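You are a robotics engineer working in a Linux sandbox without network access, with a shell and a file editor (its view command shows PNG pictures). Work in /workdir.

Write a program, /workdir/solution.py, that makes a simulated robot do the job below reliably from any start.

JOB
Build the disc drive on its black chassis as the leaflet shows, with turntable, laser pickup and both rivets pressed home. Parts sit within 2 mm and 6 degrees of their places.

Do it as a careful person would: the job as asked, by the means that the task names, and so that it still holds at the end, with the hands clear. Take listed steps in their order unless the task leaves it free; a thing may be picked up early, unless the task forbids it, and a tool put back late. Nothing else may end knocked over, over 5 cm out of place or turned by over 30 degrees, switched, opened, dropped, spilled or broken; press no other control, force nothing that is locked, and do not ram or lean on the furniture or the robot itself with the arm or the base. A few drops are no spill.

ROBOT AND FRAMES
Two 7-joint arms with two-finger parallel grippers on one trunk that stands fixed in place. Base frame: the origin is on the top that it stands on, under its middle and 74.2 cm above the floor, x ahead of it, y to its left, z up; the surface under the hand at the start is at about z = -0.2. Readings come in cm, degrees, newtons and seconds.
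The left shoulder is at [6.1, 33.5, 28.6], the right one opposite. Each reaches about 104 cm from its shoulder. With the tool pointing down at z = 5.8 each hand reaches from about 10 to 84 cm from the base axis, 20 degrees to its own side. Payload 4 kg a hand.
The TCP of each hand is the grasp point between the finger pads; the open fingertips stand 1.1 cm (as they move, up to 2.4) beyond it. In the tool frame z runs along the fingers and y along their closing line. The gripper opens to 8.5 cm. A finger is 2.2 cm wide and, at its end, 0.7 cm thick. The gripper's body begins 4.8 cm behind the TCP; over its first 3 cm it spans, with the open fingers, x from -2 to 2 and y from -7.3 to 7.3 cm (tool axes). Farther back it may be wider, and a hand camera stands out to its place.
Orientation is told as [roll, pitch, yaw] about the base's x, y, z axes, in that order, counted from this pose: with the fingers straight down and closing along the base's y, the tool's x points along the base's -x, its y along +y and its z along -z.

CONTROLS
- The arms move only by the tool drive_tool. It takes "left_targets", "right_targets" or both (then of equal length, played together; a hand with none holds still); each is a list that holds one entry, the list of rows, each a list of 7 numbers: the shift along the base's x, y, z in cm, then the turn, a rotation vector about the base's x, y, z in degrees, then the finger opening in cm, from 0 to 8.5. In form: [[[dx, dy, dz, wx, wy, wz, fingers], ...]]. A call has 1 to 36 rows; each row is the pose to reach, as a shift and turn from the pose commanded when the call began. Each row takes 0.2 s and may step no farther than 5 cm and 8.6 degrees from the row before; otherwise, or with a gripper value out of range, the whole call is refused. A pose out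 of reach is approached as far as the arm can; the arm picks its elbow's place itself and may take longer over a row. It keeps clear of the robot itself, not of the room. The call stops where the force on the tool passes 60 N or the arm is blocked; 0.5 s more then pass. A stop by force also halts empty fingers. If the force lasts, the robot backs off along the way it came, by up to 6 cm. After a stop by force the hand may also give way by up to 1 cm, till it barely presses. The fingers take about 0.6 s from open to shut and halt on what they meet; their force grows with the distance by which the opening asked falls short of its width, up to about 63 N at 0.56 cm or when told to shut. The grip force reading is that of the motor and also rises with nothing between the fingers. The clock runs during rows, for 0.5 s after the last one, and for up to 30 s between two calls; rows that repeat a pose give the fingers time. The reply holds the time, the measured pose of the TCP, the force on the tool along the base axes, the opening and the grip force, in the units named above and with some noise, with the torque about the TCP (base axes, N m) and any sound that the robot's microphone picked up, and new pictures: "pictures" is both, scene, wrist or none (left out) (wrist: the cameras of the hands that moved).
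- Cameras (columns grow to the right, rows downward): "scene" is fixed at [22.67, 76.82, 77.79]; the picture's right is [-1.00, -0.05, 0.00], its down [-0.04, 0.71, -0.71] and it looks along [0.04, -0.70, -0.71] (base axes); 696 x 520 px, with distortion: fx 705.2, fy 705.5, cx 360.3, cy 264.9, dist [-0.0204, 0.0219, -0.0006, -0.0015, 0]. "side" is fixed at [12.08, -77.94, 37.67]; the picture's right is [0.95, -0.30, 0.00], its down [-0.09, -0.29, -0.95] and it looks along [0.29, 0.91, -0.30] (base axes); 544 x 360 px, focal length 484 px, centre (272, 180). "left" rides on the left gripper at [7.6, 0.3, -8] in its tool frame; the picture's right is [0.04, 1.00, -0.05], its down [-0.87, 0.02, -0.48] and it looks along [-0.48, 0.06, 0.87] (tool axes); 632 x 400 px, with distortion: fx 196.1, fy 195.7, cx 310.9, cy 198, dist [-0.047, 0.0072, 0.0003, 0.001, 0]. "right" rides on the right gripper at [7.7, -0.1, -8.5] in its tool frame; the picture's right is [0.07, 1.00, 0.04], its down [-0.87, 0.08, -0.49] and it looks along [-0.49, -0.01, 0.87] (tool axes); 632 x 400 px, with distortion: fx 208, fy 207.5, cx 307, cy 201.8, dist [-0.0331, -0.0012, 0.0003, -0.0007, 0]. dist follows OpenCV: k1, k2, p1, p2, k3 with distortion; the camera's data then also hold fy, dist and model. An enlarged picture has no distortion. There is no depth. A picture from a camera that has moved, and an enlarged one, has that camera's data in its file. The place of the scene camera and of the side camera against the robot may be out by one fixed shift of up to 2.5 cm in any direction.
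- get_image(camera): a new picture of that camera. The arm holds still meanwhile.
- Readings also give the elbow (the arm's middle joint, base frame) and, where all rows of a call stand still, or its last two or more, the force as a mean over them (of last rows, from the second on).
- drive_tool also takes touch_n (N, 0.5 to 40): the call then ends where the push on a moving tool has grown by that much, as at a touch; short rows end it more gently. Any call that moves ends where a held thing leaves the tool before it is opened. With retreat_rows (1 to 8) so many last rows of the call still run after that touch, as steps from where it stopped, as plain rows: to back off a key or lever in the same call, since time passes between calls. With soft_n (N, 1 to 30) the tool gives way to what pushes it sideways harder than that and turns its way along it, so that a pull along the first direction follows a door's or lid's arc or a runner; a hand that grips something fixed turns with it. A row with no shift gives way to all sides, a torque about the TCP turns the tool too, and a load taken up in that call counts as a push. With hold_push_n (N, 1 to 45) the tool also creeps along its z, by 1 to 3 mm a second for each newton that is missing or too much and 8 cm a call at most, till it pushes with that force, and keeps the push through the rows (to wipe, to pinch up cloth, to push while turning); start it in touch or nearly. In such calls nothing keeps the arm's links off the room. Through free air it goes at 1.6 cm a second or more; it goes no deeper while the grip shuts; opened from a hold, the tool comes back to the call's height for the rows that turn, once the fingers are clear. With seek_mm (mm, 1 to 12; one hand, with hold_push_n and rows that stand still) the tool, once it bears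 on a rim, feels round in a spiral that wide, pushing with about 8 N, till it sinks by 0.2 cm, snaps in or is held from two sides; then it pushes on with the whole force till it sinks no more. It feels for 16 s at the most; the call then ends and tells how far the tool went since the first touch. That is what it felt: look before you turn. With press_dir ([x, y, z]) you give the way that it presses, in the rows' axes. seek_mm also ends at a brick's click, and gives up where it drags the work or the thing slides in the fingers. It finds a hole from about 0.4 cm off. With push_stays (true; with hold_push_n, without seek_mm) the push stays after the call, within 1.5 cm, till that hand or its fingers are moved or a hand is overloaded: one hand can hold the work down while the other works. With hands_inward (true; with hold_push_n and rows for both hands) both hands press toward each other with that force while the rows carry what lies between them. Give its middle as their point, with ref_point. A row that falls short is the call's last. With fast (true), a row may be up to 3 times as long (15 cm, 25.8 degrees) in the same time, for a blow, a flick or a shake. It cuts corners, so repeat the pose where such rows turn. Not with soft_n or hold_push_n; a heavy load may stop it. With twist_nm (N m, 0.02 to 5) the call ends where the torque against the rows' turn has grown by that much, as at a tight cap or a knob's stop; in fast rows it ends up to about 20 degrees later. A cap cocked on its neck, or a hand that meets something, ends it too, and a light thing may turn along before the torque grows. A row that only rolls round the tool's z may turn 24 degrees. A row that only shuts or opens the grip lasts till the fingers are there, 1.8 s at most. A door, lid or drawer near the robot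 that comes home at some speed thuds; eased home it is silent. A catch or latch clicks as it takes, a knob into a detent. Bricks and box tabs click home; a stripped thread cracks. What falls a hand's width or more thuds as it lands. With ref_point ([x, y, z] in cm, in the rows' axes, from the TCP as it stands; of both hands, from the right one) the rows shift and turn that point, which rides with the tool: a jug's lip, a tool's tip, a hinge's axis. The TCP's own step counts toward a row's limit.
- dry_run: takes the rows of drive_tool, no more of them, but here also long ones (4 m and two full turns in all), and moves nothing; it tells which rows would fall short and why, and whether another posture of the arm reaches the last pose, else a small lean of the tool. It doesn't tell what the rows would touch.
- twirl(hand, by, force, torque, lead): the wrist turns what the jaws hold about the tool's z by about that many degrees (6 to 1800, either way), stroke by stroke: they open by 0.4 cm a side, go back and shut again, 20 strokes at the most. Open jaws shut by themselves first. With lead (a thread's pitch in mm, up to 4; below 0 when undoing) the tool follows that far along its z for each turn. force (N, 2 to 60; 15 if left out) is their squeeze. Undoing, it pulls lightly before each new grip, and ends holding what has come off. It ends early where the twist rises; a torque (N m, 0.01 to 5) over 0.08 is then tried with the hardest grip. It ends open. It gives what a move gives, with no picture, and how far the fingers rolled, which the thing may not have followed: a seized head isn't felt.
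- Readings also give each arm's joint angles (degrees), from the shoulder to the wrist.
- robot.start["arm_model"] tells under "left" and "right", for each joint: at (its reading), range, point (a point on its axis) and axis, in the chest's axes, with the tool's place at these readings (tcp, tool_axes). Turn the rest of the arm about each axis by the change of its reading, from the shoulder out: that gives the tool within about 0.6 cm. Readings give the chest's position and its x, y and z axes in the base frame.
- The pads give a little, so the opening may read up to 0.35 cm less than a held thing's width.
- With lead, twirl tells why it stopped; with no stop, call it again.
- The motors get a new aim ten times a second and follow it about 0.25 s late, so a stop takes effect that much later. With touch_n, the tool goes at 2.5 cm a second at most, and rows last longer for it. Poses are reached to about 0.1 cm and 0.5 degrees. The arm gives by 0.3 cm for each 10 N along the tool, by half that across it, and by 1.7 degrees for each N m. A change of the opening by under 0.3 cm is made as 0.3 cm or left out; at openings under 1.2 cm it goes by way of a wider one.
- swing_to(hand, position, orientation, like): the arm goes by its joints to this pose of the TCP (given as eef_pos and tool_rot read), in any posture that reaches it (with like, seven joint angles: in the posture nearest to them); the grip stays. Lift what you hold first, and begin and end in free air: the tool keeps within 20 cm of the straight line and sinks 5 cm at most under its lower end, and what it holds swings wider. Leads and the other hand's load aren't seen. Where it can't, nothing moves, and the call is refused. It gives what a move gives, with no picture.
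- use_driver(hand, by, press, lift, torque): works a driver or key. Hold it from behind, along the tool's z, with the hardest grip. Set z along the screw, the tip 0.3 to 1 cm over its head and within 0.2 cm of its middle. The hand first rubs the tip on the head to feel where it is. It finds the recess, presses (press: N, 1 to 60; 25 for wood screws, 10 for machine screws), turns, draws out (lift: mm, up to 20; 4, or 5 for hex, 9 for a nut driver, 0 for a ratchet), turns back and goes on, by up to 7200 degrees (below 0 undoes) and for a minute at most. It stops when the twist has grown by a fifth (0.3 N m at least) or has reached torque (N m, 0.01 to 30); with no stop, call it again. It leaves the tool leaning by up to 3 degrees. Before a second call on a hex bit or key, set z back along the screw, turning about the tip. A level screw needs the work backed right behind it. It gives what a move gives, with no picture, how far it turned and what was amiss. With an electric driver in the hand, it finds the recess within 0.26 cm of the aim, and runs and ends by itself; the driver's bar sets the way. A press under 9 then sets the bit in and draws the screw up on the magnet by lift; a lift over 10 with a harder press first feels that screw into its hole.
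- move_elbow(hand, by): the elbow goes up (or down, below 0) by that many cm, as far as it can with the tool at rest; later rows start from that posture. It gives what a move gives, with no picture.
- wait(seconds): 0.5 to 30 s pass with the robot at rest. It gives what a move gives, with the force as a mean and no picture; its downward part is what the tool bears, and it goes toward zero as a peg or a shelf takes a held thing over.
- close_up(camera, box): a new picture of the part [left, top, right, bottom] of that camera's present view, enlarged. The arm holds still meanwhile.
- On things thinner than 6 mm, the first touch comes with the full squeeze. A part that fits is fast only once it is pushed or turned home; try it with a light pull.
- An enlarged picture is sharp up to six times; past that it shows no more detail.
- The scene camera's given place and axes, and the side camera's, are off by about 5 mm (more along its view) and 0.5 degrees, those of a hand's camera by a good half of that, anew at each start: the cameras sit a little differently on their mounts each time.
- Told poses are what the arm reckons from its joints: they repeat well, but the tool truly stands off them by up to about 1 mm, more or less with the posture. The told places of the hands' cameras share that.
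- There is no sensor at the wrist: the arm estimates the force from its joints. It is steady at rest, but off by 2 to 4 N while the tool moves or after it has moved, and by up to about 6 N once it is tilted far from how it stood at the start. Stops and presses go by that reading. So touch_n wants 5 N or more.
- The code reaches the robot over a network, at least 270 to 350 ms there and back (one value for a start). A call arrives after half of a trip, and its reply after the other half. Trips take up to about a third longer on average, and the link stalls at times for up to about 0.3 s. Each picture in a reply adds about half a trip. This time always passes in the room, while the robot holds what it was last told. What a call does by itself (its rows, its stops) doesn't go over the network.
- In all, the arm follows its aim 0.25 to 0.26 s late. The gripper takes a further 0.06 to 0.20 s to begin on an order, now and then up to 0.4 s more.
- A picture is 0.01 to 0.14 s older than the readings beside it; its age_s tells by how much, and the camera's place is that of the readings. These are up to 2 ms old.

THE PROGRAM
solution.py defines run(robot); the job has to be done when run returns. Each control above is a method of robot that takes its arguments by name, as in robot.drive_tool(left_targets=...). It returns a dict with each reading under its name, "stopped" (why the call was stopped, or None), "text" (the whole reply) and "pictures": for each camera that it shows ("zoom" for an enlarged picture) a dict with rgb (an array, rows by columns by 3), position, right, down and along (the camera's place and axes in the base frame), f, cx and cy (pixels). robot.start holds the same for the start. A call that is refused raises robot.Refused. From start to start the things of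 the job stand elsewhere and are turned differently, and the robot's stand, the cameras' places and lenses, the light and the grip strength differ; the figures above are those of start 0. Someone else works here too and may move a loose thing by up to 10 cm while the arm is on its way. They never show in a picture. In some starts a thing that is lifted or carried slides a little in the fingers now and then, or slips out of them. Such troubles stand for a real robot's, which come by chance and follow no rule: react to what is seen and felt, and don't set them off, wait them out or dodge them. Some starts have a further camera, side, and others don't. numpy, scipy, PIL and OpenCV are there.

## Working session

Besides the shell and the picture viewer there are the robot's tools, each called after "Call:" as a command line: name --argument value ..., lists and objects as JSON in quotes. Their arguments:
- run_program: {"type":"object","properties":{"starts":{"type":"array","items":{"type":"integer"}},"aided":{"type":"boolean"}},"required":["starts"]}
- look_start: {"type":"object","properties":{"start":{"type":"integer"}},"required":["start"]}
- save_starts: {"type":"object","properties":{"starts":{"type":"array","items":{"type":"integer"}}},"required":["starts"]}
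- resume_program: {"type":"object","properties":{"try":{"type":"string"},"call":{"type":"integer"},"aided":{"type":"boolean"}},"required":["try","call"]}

Start 0 reads:
clock: 0.0
left_eef_pos: [45.1, 49.42, 30.86]
left_tool_rot: [0.1, 0.0, -0.1]
left_force: [0.0, 0.0, 0.0]
left_torque: [0.0, 0.0, 0.0]
left_width: 8.53
left_gripper_force: 0.0
left_joint angles: [13.5, 20.4, 51.8, 88.2, -16.2, 79.3, -140.4]
left_elbow: [20.91, 30.21, 67.81]
right_eef_pos: [37.53, 2.51, 27.36]
right_tool_rot: [0.0, 0.0, 0.0]
right_force: [0.0, 0.0, 0.0]
right_torque: [0.0, 0.0, 0.0]
right_width: 8.53
right_gripper_force: 0.0
right_joint angles: [47.5, 24.2, -1.1, 81.7, 0.5, 74.0, 131.4]
right_elbow: [18.09, -20.59, 67.0]
chest position: [0.01, 0.0, 28.58]
chest axes: [[1.0, -0.0001, 0.0], [0.0001, 1.0, 0.0], [0.0, 0.0, 1.0]]
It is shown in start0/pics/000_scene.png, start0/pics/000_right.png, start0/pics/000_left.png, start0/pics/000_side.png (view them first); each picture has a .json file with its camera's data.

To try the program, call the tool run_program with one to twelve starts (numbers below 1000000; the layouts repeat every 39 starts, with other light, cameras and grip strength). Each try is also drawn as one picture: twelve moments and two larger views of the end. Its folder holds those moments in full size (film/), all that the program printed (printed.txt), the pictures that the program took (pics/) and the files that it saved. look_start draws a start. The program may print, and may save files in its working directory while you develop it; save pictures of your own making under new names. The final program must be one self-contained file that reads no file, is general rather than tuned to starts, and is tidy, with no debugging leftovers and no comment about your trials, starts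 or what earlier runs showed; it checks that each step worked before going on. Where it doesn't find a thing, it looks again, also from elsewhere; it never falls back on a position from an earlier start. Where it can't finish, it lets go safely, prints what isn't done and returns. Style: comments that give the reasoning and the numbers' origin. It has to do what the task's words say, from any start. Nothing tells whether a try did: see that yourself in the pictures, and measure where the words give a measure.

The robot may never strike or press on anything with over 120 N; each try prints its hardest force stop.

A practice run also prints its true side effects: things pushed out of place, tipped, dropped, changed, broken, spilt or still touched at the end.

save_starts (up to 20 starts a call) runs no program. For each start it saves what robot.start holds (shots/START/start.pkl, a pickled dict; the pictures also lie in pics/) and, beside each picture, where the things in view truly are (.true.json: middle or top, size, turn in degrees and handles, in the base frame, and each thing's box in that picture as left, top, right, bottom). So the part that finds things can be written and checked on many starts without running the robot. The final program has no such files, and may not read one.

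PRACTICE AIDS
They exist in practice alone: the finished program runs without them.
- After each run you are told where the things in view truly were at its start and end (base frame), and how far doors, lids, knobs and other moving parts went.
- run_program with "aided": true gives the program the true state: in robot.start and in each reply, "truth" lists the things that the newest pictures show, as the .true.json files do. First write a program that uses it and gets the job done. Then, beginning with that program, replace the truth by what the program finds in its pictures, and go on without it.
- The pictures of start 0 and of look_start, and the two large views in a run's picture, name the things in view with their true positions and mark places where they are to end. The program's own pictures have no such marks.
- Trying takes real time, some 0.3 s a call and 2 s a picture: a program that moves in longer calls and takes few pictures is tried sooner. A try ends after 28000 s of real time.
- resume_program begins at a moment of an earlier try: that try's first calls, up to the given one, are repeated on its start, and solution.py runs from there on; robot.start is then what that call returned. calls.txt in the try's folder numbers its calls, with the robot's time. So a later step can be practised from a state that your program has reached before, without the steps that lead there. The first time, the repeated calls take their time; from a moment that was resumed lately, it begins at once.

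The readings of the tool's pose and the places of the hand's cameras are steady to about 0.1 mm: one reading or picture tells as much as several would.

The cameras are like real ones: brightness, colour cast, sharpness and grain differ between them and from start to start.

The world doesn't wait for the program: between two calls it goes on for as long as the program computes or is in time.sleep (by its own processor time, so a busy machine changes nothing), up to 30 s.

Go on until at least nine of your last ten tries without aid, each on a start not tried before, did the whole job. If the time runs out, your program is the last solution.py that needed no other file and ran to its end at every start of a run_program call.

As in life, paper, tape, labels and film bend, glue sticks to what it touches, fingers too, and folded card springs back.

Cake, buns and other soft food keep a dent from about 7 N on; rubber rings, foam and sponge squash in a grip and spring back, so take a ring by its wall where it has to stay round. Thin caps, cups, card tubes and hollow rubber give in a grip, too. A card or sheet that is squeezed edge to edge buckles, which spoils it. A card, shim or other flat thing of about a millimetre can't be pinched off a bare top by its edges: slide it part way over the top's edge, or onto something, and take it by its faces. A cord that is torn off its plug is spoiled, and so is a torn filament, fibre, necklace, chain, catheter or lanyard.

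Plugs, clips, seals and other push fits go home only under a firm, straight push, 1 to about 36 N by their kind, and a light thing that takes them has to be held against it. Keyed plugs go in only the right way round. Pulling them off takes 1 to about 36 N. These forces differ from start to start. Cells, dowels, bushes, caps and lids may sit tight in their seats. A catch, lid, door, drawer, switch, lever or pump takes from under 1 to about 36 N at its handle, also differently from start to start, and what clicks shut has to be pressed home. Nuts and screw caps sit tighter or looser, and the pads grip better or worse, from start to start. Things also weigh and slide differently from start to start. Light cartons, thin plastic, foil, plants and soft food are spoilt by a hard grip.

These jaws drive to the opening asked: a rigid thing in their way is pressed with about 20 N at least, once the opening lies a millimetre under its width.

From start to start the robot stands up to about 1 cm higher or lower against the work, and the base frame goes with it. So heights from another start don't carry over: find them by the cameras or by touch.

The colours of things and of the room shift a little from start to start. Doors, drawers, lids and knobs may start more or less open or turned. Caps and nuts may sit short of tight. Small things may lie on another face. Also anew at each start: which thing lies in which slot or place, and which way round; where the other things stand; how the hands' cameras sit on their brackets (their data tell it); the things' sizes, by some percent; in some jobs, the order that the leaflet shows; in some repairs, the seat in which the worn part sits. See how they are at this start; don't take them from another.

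```bash
cd /workdir; ls -laR . | head -50; for f in start0/pics/*.json; do echo $f; cat $f; echo; done; nproc; free -g
```

```text
.:
total 16
drwxr-xr-x  4 agent agent 4096 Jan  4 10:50 .
drwxr-xr-x 22 root  root  4096 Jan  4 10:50 ..
drwxr-xr-x  2 agent agent 4096 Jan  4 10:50 pics
drwxr-xr-x  3 agent agent 4096 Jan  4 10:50 start0

./pics:
total 8
drwxr-xr-x 2 agent agent 4096 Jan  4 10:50 .
drwxr-xr-x 4 agent agent 4096 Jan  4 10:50 ..

./start0:
total 12
drwxr-xr-x 3 agent agent 4096 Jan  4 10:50 .
drwxr-xr-x 4 agent agent 4096 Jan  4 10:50 ..
drwxr-xr-x 2 agent agent 4096 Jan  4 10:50 pics

./start0/pics:
total 1480
drwxr-xr-x 2 agent agent   4096 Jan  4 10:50 .
drwxr-xr-x 3 agent agent   4096 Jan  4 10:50 ..
-rw-r--r-- 1 agent agent    269 Jan  1  1970 000_left.json
-rw-r--r-- 1 agent agent 341026 Jan  1  1970 000_left.png
-rw-r--r-- 1 agent agent    274 Jan  1  1970 000_right.json
-rw-r--r-- 1 agent agent 311304 Jan  1  1970 000_right.png
-rw-r--r-- 1 agent agent    276 Jan  1  1970 000_scene.json
-rw-r--r-- 1 agent agent 476497 Jan  1  1970 000_scene.png
-rw-r--r-- 1 agent agent    195 Jan  1  1970 000_side.json
-rw-r--r-- 1 agent agent 350620 Jan  1  1970 000_side.png
start0/pics/000_left.json
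{"position": [37.47, 49.62, 38.87], "right": [-0.0428, 0.998, 0.0481], "down": [0.8744, 0.0141, 0.485], "along": [0.4833, 0.0628, -0.8732], "f": 196.1, "cx": 310.9, "cy": 198.0, "fy": 195.7, "dist": [-0.047, 0.0072, 0.0003, 0.001, 0], "model": "radial", "age_s": 0.044}
start0/pics/000_right.json
{"position": [29.85, 2.43, 35.92], "right": [-0.0672, 0.9968, -0.0436], "down": [0.8672, 0.08, 0.4915], "along": [0.4934, -0.0048, -0.8698], "f": 208.0, "cx": 307.0, "cy": 201.8, "fy": 207.5, "dist": [-0.0331, -0.0012, 0.0003, -0.0007, 0], "model": "radial", "age_s": 0.028}
start0/pics/000_scene.json
{"position": [22.67, 76.82, 77.79], "right": [-0.9985, -0.0544, 0.0], "down": [-0.0386, 0.7077, -0.7055], "along": [0.0384, -0.7044, -0.7087], "f": 705.2, "cx": 360.3, "cy": 264.9, "fy": 705.5, "dist": [-0.0204, 0.0219, -0.0006, -0.0015, 0], "model": "radial", "age_s": 0.042}
start0/pics/000_side.json
{"position": [12.08, -77.94, 37.67], "right": [0.954, -0.2997, 0.0], "down": [-0.0906, -0.2883, -0.9532], "along": [0.2857, 0.9094, -0.3022], "f": 483.6, "cx": 272.0, "cy": 180.0, "age_s": 0.035}
2
               total        used        free      shared  buff/cache   available
Mem:               3           0           3           0           0           3
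Swap:              0           0           0
```

View /workdir/start0/pics/000_scene.png

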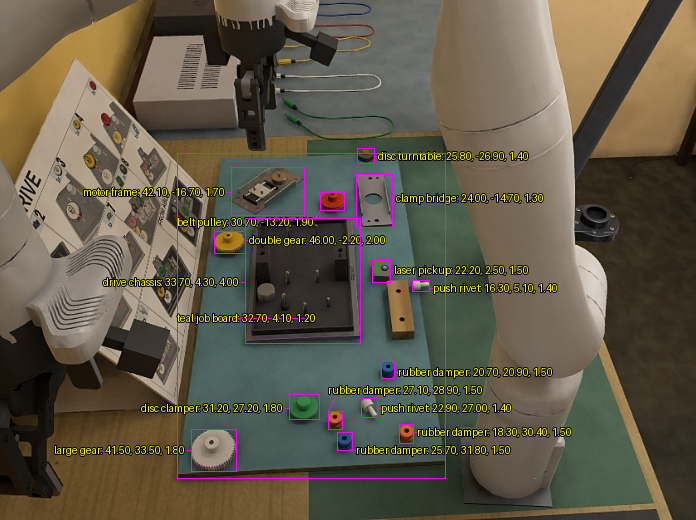

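View /workdir/start0/pics/000_right.png

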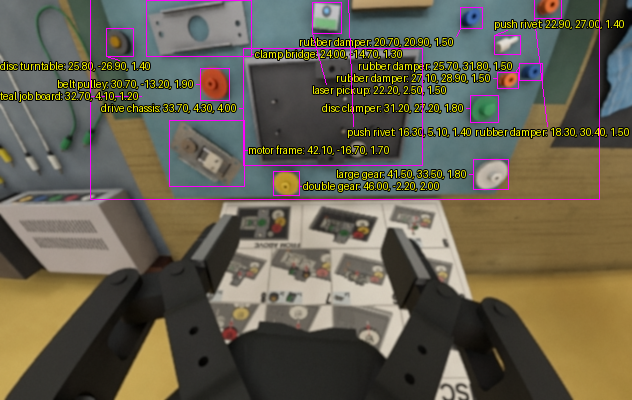

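View /workdir/start0/pics/000_left.png

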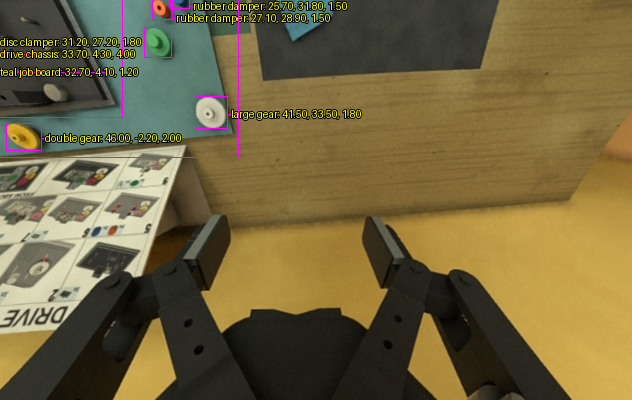

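View /workdir/start0/pics/000_side.png

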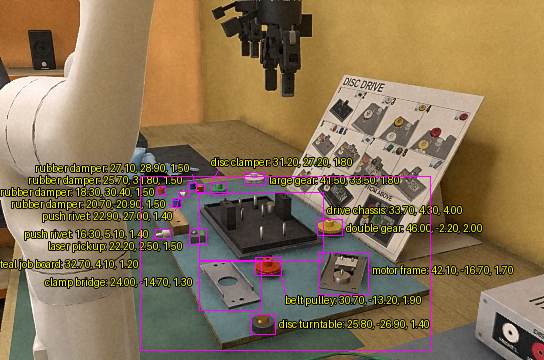

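Call:
save_starts --starts '[0,1,2,3,4,5,6,7,8,9,10,11,12,13,14,15,16,17,18,19]'

```text
shots/0: start.pkl, pics/000_scene.true.json, pics/000_right.true.json, pics/000_left.true.json, pics/000_side.true.json
shots/1: start.pkl, pics/000_scene.true.json, pics/000_right.true.json, pics/000_left.true.json, pics/000_side.true.json
shots/2: start.pkl, pics/000_scene.true.json, pics/000_right.true.json, pics/000_left.true.json, pics/000_side.true.json
shots/3: start.pkl, pics/000_scene.true.json, pics/000_right.true.json, pics/000_left.true.json, pics/000_side.true.json
shots/4: start.pkl, pics/000_scene.true.json, pics/000_right.true.json, pics/000_left.true.json, pics/000_side.true.json
shots/5: start.pkl, pics/000_scene.true.json, pics/000_right.true.json, pics/000_left.true.json, pics/000_side.true.json
shots/6: start.pkl, pics/000_scene.true.json, pics/000_right.true.json, pics/000_left.true.json, pics/000_side.true.json
shots/7: start.pkl, pics/000_scene.true.json, pics/000_right.true.json, pics/000_left.true.json, pics/000_side.true.json
shots/8: start.pkl, pics/000_scene.true.json, pics/000_right.true.json, pics/000_left.true.json, pics/000_side.true.json
shots/9: start.pkl, pics/000_scene.true.json, pics/000_right.true.json, pics/000_left.true.json, pics/000_side.true.json
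shots/10: start.pkl, pics/000_scene.true.json, pics/000_right.true.json, pics/000_left.true.json, pics/000_side.true.json
shots/11: start.pkl, pics/000_scene.true.json, pics/000_right.true.json, pics/000_left.true.json, pics/000_side.true.json
shots/12: start.pkl, pics/000_scene.true.json, pics/000_right.true.json, pics/000_left.true.json, pics/000_side.true.json
shots/13: start.pkl, pics/000_scene.true.json, pics/000_right.true.json, pics/000_left.true.json, pics/000_side.true.json
shots/14: start.pkl, pics/000_scene.true.json, pics/000_right.true.json, pics/000_left.true.json, pics/000_side.true.json
shots/15: start.pkl, pics/000_scene.true.json, pics/000_right.true.json, pics/000_left.true.json, pics/000_side.true.json
shots/16: start.pkl, pics/000_scene.true.json, pics/000_right.true.json, pics/000_left.true.json, pics/000_side.true.json
shots/17: start.pkl, pics/000_scene.true.json, pics/000_right.true.json, pics/000_left.true.json, pics/000_side.true.json
shots/18: start.pkl, pics/000_scene.true.json, pics/000_right.true.json, pics/000_left.true.json, pics/000_side.true.json
shots/19: start.pkl, pics/000_scene.true.json, pics/000_right.true.json, pics/000_left.true.json, pics/000_side.true.json
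```

```bash
cd /workdir; ls; ls -R shots/0; cat shots/0/pics/*scene.true.json
```

```text
pics
shots
start0
shots/0:
pics
start.pkl

shots/0/pics:
000_left.json
000_left.png
000_left.true.json
000_right.json
000_right.png
000_right.true.json
000_scene.json
000_scene.png
000_scene.true.json
000_side.json
000_side.png
000_side.true.json
{"time_s": 0.0, "things": [{"name": "rubber damper", "centre": [20.7, 20.9, 1.5], "size": [1.7, 1.7, 1.5], "yaw": 179.0, "tilt": 0, "foot_top_z": [0.7, 2.3], "box": [381, 361, 394, 378]}, {"name": "rubber damper", "centre": [25.7, 31.8, 1.5], "size": [1.7, 1.7, 1.5], "yaw": -30.0, "tilt": 0, "foot_top_z": [0.7, 2.3], "box": [337, 432, 352, 450]}, {"name": "rubber damper", "centre": [18.3, 30.4, 1.5], "size": [1.7, 1.7, 1.5], "yaw": 94.0, "tilt": 0, "foot_top_z": [0.7, 2.3], "box": [399, 424, 413, 443]}, {"name": "rubber damper", "centre": [27.1, 28.9, 1.5], "size": [1.7, 1.7, 1.5], "yaw": -1.0, "tilt": 0, "foot_top_z": [0.7, 2.3], "box": [328, 411, 342, 429]}, {"name": "motor frame", "centre": [42.1, -16.7, 1.7], "size": [12.0, 6.1, 1.9], "yaw": 55.0, "tilt": 0, "foot_top_z": [0.7, 2.7], "box": [231, 167, 304, 215]}, {"name": "large gear", "centre": [41.5, 33.5, 1.8], "size": [5.0, 5.0, 2.0], "yaw": -75.0, "tilt": 0, "foot_top_z": [0.7, 2.8], "box": [191, 429, 236, 471]}, {"name": "double gear", "centre": [46.0, -2.2, 2.0], "size": [4.3, 4.3, 2.6], "yaw": -60.0, "tilt": 0, "foot_top_z": [0.7, 3.3], "box": [214, 231, 245, 253]}, {"name": "belt pulley", "centre": [30.7, -13.2, 1.9], "size": [4.1, 4.1, 2.4], "yaw": -170.0, "tilt": 0, "foot_top_z": [0.7, 3.1], "box": [320, 192, 344, 210]}, {"name": "clamp bridge", "centre": [24.0, -14.7, 1.3], "size": [4.7, 13.3, 1.2], "yaw": -172.0, "tilt": 0, "foot_top_z": [0.7, 1.9], "box": [356, 174, 392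, 227]}, {"name": "disc clamper", "centre": [31.2, 27.2, 1.8], "size": [3.7, 3.7, 2.1], "yaw": 114.0, "tilt": 0, "foot_top_z": [0.7, 2.9], "box": [289, 394, 319, 419]}, {"name": "laser pickup", "centre": [22.2, 2.5, 1.5], "size": [2.6, 3.2, 1.5], "yaw": -2.0, "tilt": 0, "foot_top_z": [0.7, 2.3], "box": [372, 260, 390, 282]}, {"name": "disc turntable", "centre": [25.8, -26.9, 1.4], "size": [3.0, 3.0, 1.4], "yaw": -98.0, "tilt": 0, "foot_top_z": [0.7, 2.1], "box": [357, 148, 374, 163]}, {"name": "push rivet", "centre": [22.9, 27.0, 1.4], "size": [1.4, 1.4, 2.5], "yaw": 33.0, "tilt": 90, "foot_top_z": [0.6, 2.3], "box": [361, 398, 377, 417]}, {"name": "push rivet", "centre": [16.3, 5.1, 1.4], "size": [1.4, 1.4, 2.5], "yaw": -78.0, "tilt": 90, "foot_top_z": [0.6, 2.3], "box": [412, 280, 429, 291]}, {"name": "drive chassis", "centre": [33.7, 4.3, 4.0], "size": [24.1, 15.7, 6.4], "yaw": -84.0, "tilt": 0, "foot_top_z": [0.7, 7.2], "box": [245, 218, 360, 343]}, {"name": "teal job board", "centre": [32.7, 4.1, 1.2], "size": [62.3, 31.8, 2.8], "yaw": -84.0, "tilt": 0, "foot_top_z": [-0.2, 2.6], "box": [177, 153, 445, 478]}]}
```

Call:
save_starts --starts '[20,21,22,23,24,25,26,27,28,29,30,31,32,33,34,35,36,37,38,39]'

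```text
shots/20: start.pkl, pics/000_scene.true.json, pics/000_right.true.json, pics/000_left.true.json, pics/000_side.true.json
shots/21: start.pkl, pics/000_scene.true.json, pics/000_right.true.json, pics/000_left.true.json, pics/000_side.true.json
shots/22: start.pkl, pics/000_scene.true.json, pics/000_right.true.json, pics/000_left.true.json, pics/000_side.true.json
shots/23: start.pkl, pics/000_scene.true.json, pics/000_right.true.json, pics/000_left.true.json, pics/000_side.true.json
shots/24: start.pkl, pics/000_scene.true.json, pics/000_right.true.json, pics/000_left.true.json, pics/000_side.true.json
shots/25: start.pkl, pics/000_scene.true.json, pics/000_right.true.json, pics/000_left.true.json, pics/000_side.true.json
shots/26: start.pkl, pics/000_scene.true.json, pics/000_right.true.json, pics/000_left.true.json, pics/000_side.true.json
shots/27: start.pkl, pics/000_scene.true.json, pics/000_right.true.json, pics/000_left.true.json, pics/000_side.true.json
shots/28: start.pkl, pics/000_scene.true.json, pics/000_right.true.json, pics/000_left.true.json, pics/000_side.true.json
shots/29: start.pkl, pics/000_scene.true.json, pics/000_right.true.json, pics/000_left.true.json, pics/000_side.true.json
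shots/30: start.pkl, pics/000_scene.true.json, pics/000_right.true.json, pics/000_left.true.json, pics/000_side.true.json
shots/31: start.pkl, pics/000_scene.true.json, pics/000_right.true.json, pics/000_left.true.json, pics/000_side.true.json
shots/32: start.pkl, pics/000_scene.true.json, pics/000_right.true.json, pics/000_left.true.json, pics/000_side.true.json
shots/33: start.pkl, pics/000_scene.true.json, pics/000_right.true.json, pics/000_left.true.json, pics/000_side.true.json
shots/34: start.pkl, pics/000_scene.true.json, pics/000_right.true.json, pics/000_left.true.json, pics/000_side.true.json
shots/35: start.pkl, pics/000_scene.true.json, pics/000_right.true.json, pics/000_left.true.json, pics/000_side.true.json
shots/36: start.pkl, pics/000_scene.true.json, pics/000_right.true.json, pics/000_left.true.json, pics/000_side.true.json
shots/37: start.pkl, pics/000_scene.true.json, pics/000_right.true.json, pics/000_left.true.json, pics/000_side.true.json
shots/38: start.pkl, pics/000_scene.true.json, pics/000_right.true.json, pics/000_left.true.json, pics/000_side.true.json
shots/39: start.pkl, pics/000_scene.true.json, pics/000_right.true.json, pics/000_left.true.json, pics/000_side.true.json
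```

```bash
cd /workdir; python3 -c "
import pickle,numpy as np
s=pickle.load(open('shots/0/start.pkl','rb'))
for k,v in s.items():
    if k=='pictures':
        for c,p in v.items(): print(c,{a:(b if a!='rgb' else b.shape) for a,b in p.items()})
    else: print(k,':',v)
"; python3 --version; python3 -c "import cv2,scipy,numpy;print(cv2.__version__,scipy.__version__,numpy.__version__)"; pip list 2>/dev/null; which gcc g++ cc clang
```

```text
stopped : None
text : clock: 0.0
left_eef_pos: [45.1, 49.42, 30.86]
left_tool_rot: [0.1, 0.0, -0.1]
left_force: [0.0, 0.0, 0.0]
left_torque: [0.0, 0.0, 0.0]
left_width: 8.53
left_gripper_force: 0.0
left_joint angles: [13.5, 20.4, 51.8, 88.2, -16.2, 79.3, -140.4]
left_elbow: [20.91, 30.21, 67.81]
right_eef_pos: [37.53, 2.51, 27.36]
right_tool_rot: [0.0, 0.0, 0.0]
right_force: [0.0, 0.0, 0.0]
right_torque: [0.0, 0.0, 0.0]
right_width: 8.53
right_gripper_force: 0.0
right_joint angles: [47.5, 24.2, -1.1, 81.7, 0.5, 74.0, 131.4]
right_elbow: [18.09, -20.59, 67.0]
chest position: [0.01, 0.0, 28.58]
chest axes: [[1.0, -0.0001, 0.0], [0.0001, 1.0, 0.0], [0.0, 0.0, 1.0]]
clock : 0.0
left_eef_pos : [45.1, 49.42, 30.86]
left_tool_rot : [0.1, 0.0, -0.1]
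left_force : [0.0, 0.0, 0.0]
left_torque : [0.0, 0.0, 0.0]
left_width : 8.53
left_gripper_force : 0.0
left_joint angles : [13.5, 20.4, 51.8, 88.2, -16.2, 79.3, -140.4]
left_elbow : [20.91, 30.21, 67.81]
right_eef_pos : [37.53, 2.51, 27.36]
right_tool_rot : [0.0, 0.0, 0.0]
right_force : [0.0, 0.0, 0.0]
right_torque : [0.0, 0.0, 0.0]
right_width : 8.53
right_gripper_force : 0.0
right_joint angles : [47.5, 24.2, -1.1, 81.7, 0.5, 74.0, 131.4]
right_elbow : [18.09, -20.59, 67.0]
chest position : [0.01, 0.0, 28.58]
chest axes : [[1.0, -0.0001, 0.0], [0.0001, 1.0, 0.0], [0.0, 0.0, 1.0]]
scene {'position': array([22.67, 76.82, 77.79]), 'right': array([-0.9985, -0.0544,  0.    ]), 'down': array([-0.0386,  0.7077, -0.7055]), 'along': array([ 0.0384, -0.7044, -0.7087]), 'f': 705.2, 'cx': 360.3, 'cy': 264.9, 'fy': 705.5, 'dist': array([-0.0204,  0.0219, -0.0006, -0.0015,  0.    ]), 'model': 'radial', 'age_s': 0.042, 'rgb': (520, 696, 3)}
right {'position': array([29.85,  2.43, 35.92]), 'right': array([-0.0672,  0.9968, -0.0436]), 'down': array([0.8672, 0.08  , 0.4915]), 'along': array([ 0.4934, -0.0048, -0.8698]), 'f': 208.0, 'cx': 307.0, 'cy': 201.8, 'fy': 207.5, 'dist': array([-0.0331, -0.0012,  0.0003, -0.0007,  0.    ]), 'model': 'radial', 'age_s': 0.028, 'rgb': (400, 632, 3)}
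left {'position': array([37.47, 49.62, 38.87]), 'right': array([-0.0428,  0.998 ,  0.0481]), 'down': array([0.8744, 0.0141, 0.485 ]), 'along': array([ 0.4833,  0.0628, -0.8732]), 'f': 196.1, 'cx': 310.9, 'cy': 198.0, 'fy': 195.7, 'dist': array([-0.047 ,  0.0072,  0.0003,  0.001 ,  0.    ]), 'model': 'radial', 'age_s': 0.044, 'rgb': (400, 632, 3)}
side {'position': array([ 12.08, -77.94,  37.67]), 'right': array([ 0.954 , -0.2997,  0.    ]), 'down': array([-0.0906, -0.2883, -0.9532]), 'along': array([ 0.2857,  0.9094, -0.3022]), 'f': 483.6, 'cx': 272.0, 'cy': 180.0, 'age_s': 0.035, 'rgb': (360, 544, 3)}
arm_model : {'left': {'at': [13.5, 20.43, 51.84, 88.16, -16.17, 79.29, -140.35], 'range': [[-175.0, 175.0], [-126.0, 126.0], [-175.0, 175.0], [2.0, 145.0], [-175.0, 175.0], [-117.0, 117.0], [-175.0, 175.0]], 'point': [[6.0, 33.0, -12.83], [6.13, 33.52, 0.0], [13.41, 32.43, 19.72], [20.92, 30.22, 39.26], [37.06, 42.79, 35.22], [45.1, 49.41, 33.25], [45.1, 49.41, 16.51]], 'axis': [[0.0, 0.0, -1.0], [0.2334, 0.9724, 0.0], [0.3394, -0.0815, 0.9371], [-0.5722, 0.7728, 0.2744], [0.7571, 0.6264, -0.1855], [-0.6374, 0.7706, 0.0008], [-0.0002, 0.0009, -1.0]], 'slides': [False, False, False, False, False, False, False], 'tcp': [45.1, 49.42, 2.3], 'tool_axes': [[-1.0, 0.0009, 0.0002], [0.0009, 1.0, 0.0009], [-0.0002, 0.0009, -1.0]]}, 'right': {'at': [47.5, 24.23, -1.1, 81.7, 0.47, 74.05, 131.36], 'range': [[-175.0, 175.0], [-126.0, 126.0], [-175.0, 175.0], [2.0, 145.0], [-175.0, 175.0], [-117.0, 117.0], [-175.0, 175.0]], 'point': [[6.0, -33.0, -12.83], [6.4, -33.36, 0.0], [12.7, -27.43, 19.19], [18.05, -20.64, 38.38], [30.82, -5.17, 32.66], [37.54, 2.48, 29.76], [37.53, 2.5, 13.01]], 'axis': [[0.0, 0.0, 1.0], [-0.7373, 0.6756, 0.0], [-0.2773, -0.3026, -0.9119], [-0.749, 0.6625, 0.0079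], [-0.6355, -0.7218, 0.2744], [-0.7506, 0.6608, 0.0], [-0.0003, -0.0004, 1.0]], 'slides': [False, False, False, False, False, False, False], 'tcp': [37.54, 2.51, -1.19], 'tool_axes': [[-1.0, 0.0, -0.0003], [0.0, 1.0, 0.0004], [0.0003, 0.0004, -1.0]]}}
Python 3.13.15
4.12.0 1.16.1 2.3.5which: no gcc in (/usr/local/sbin:/usr/local/bin:/usr/sbin:/usr/bin:/sbin:/bin)
which: no g++ in (/usr/local/sbin:/usr/local/bin:/usr/sbin:/usr/bin:/sbin:/bin)
which: no cc in (/usr/local/sbin:/usr/local/bin:/usr/sbin:/usr/bin:/sbin:/bin)
which: no clang in (/usr/local/sbin:/usr/local/bin:/usr/sbin:/usr/bin:/sbin:/bin)
```

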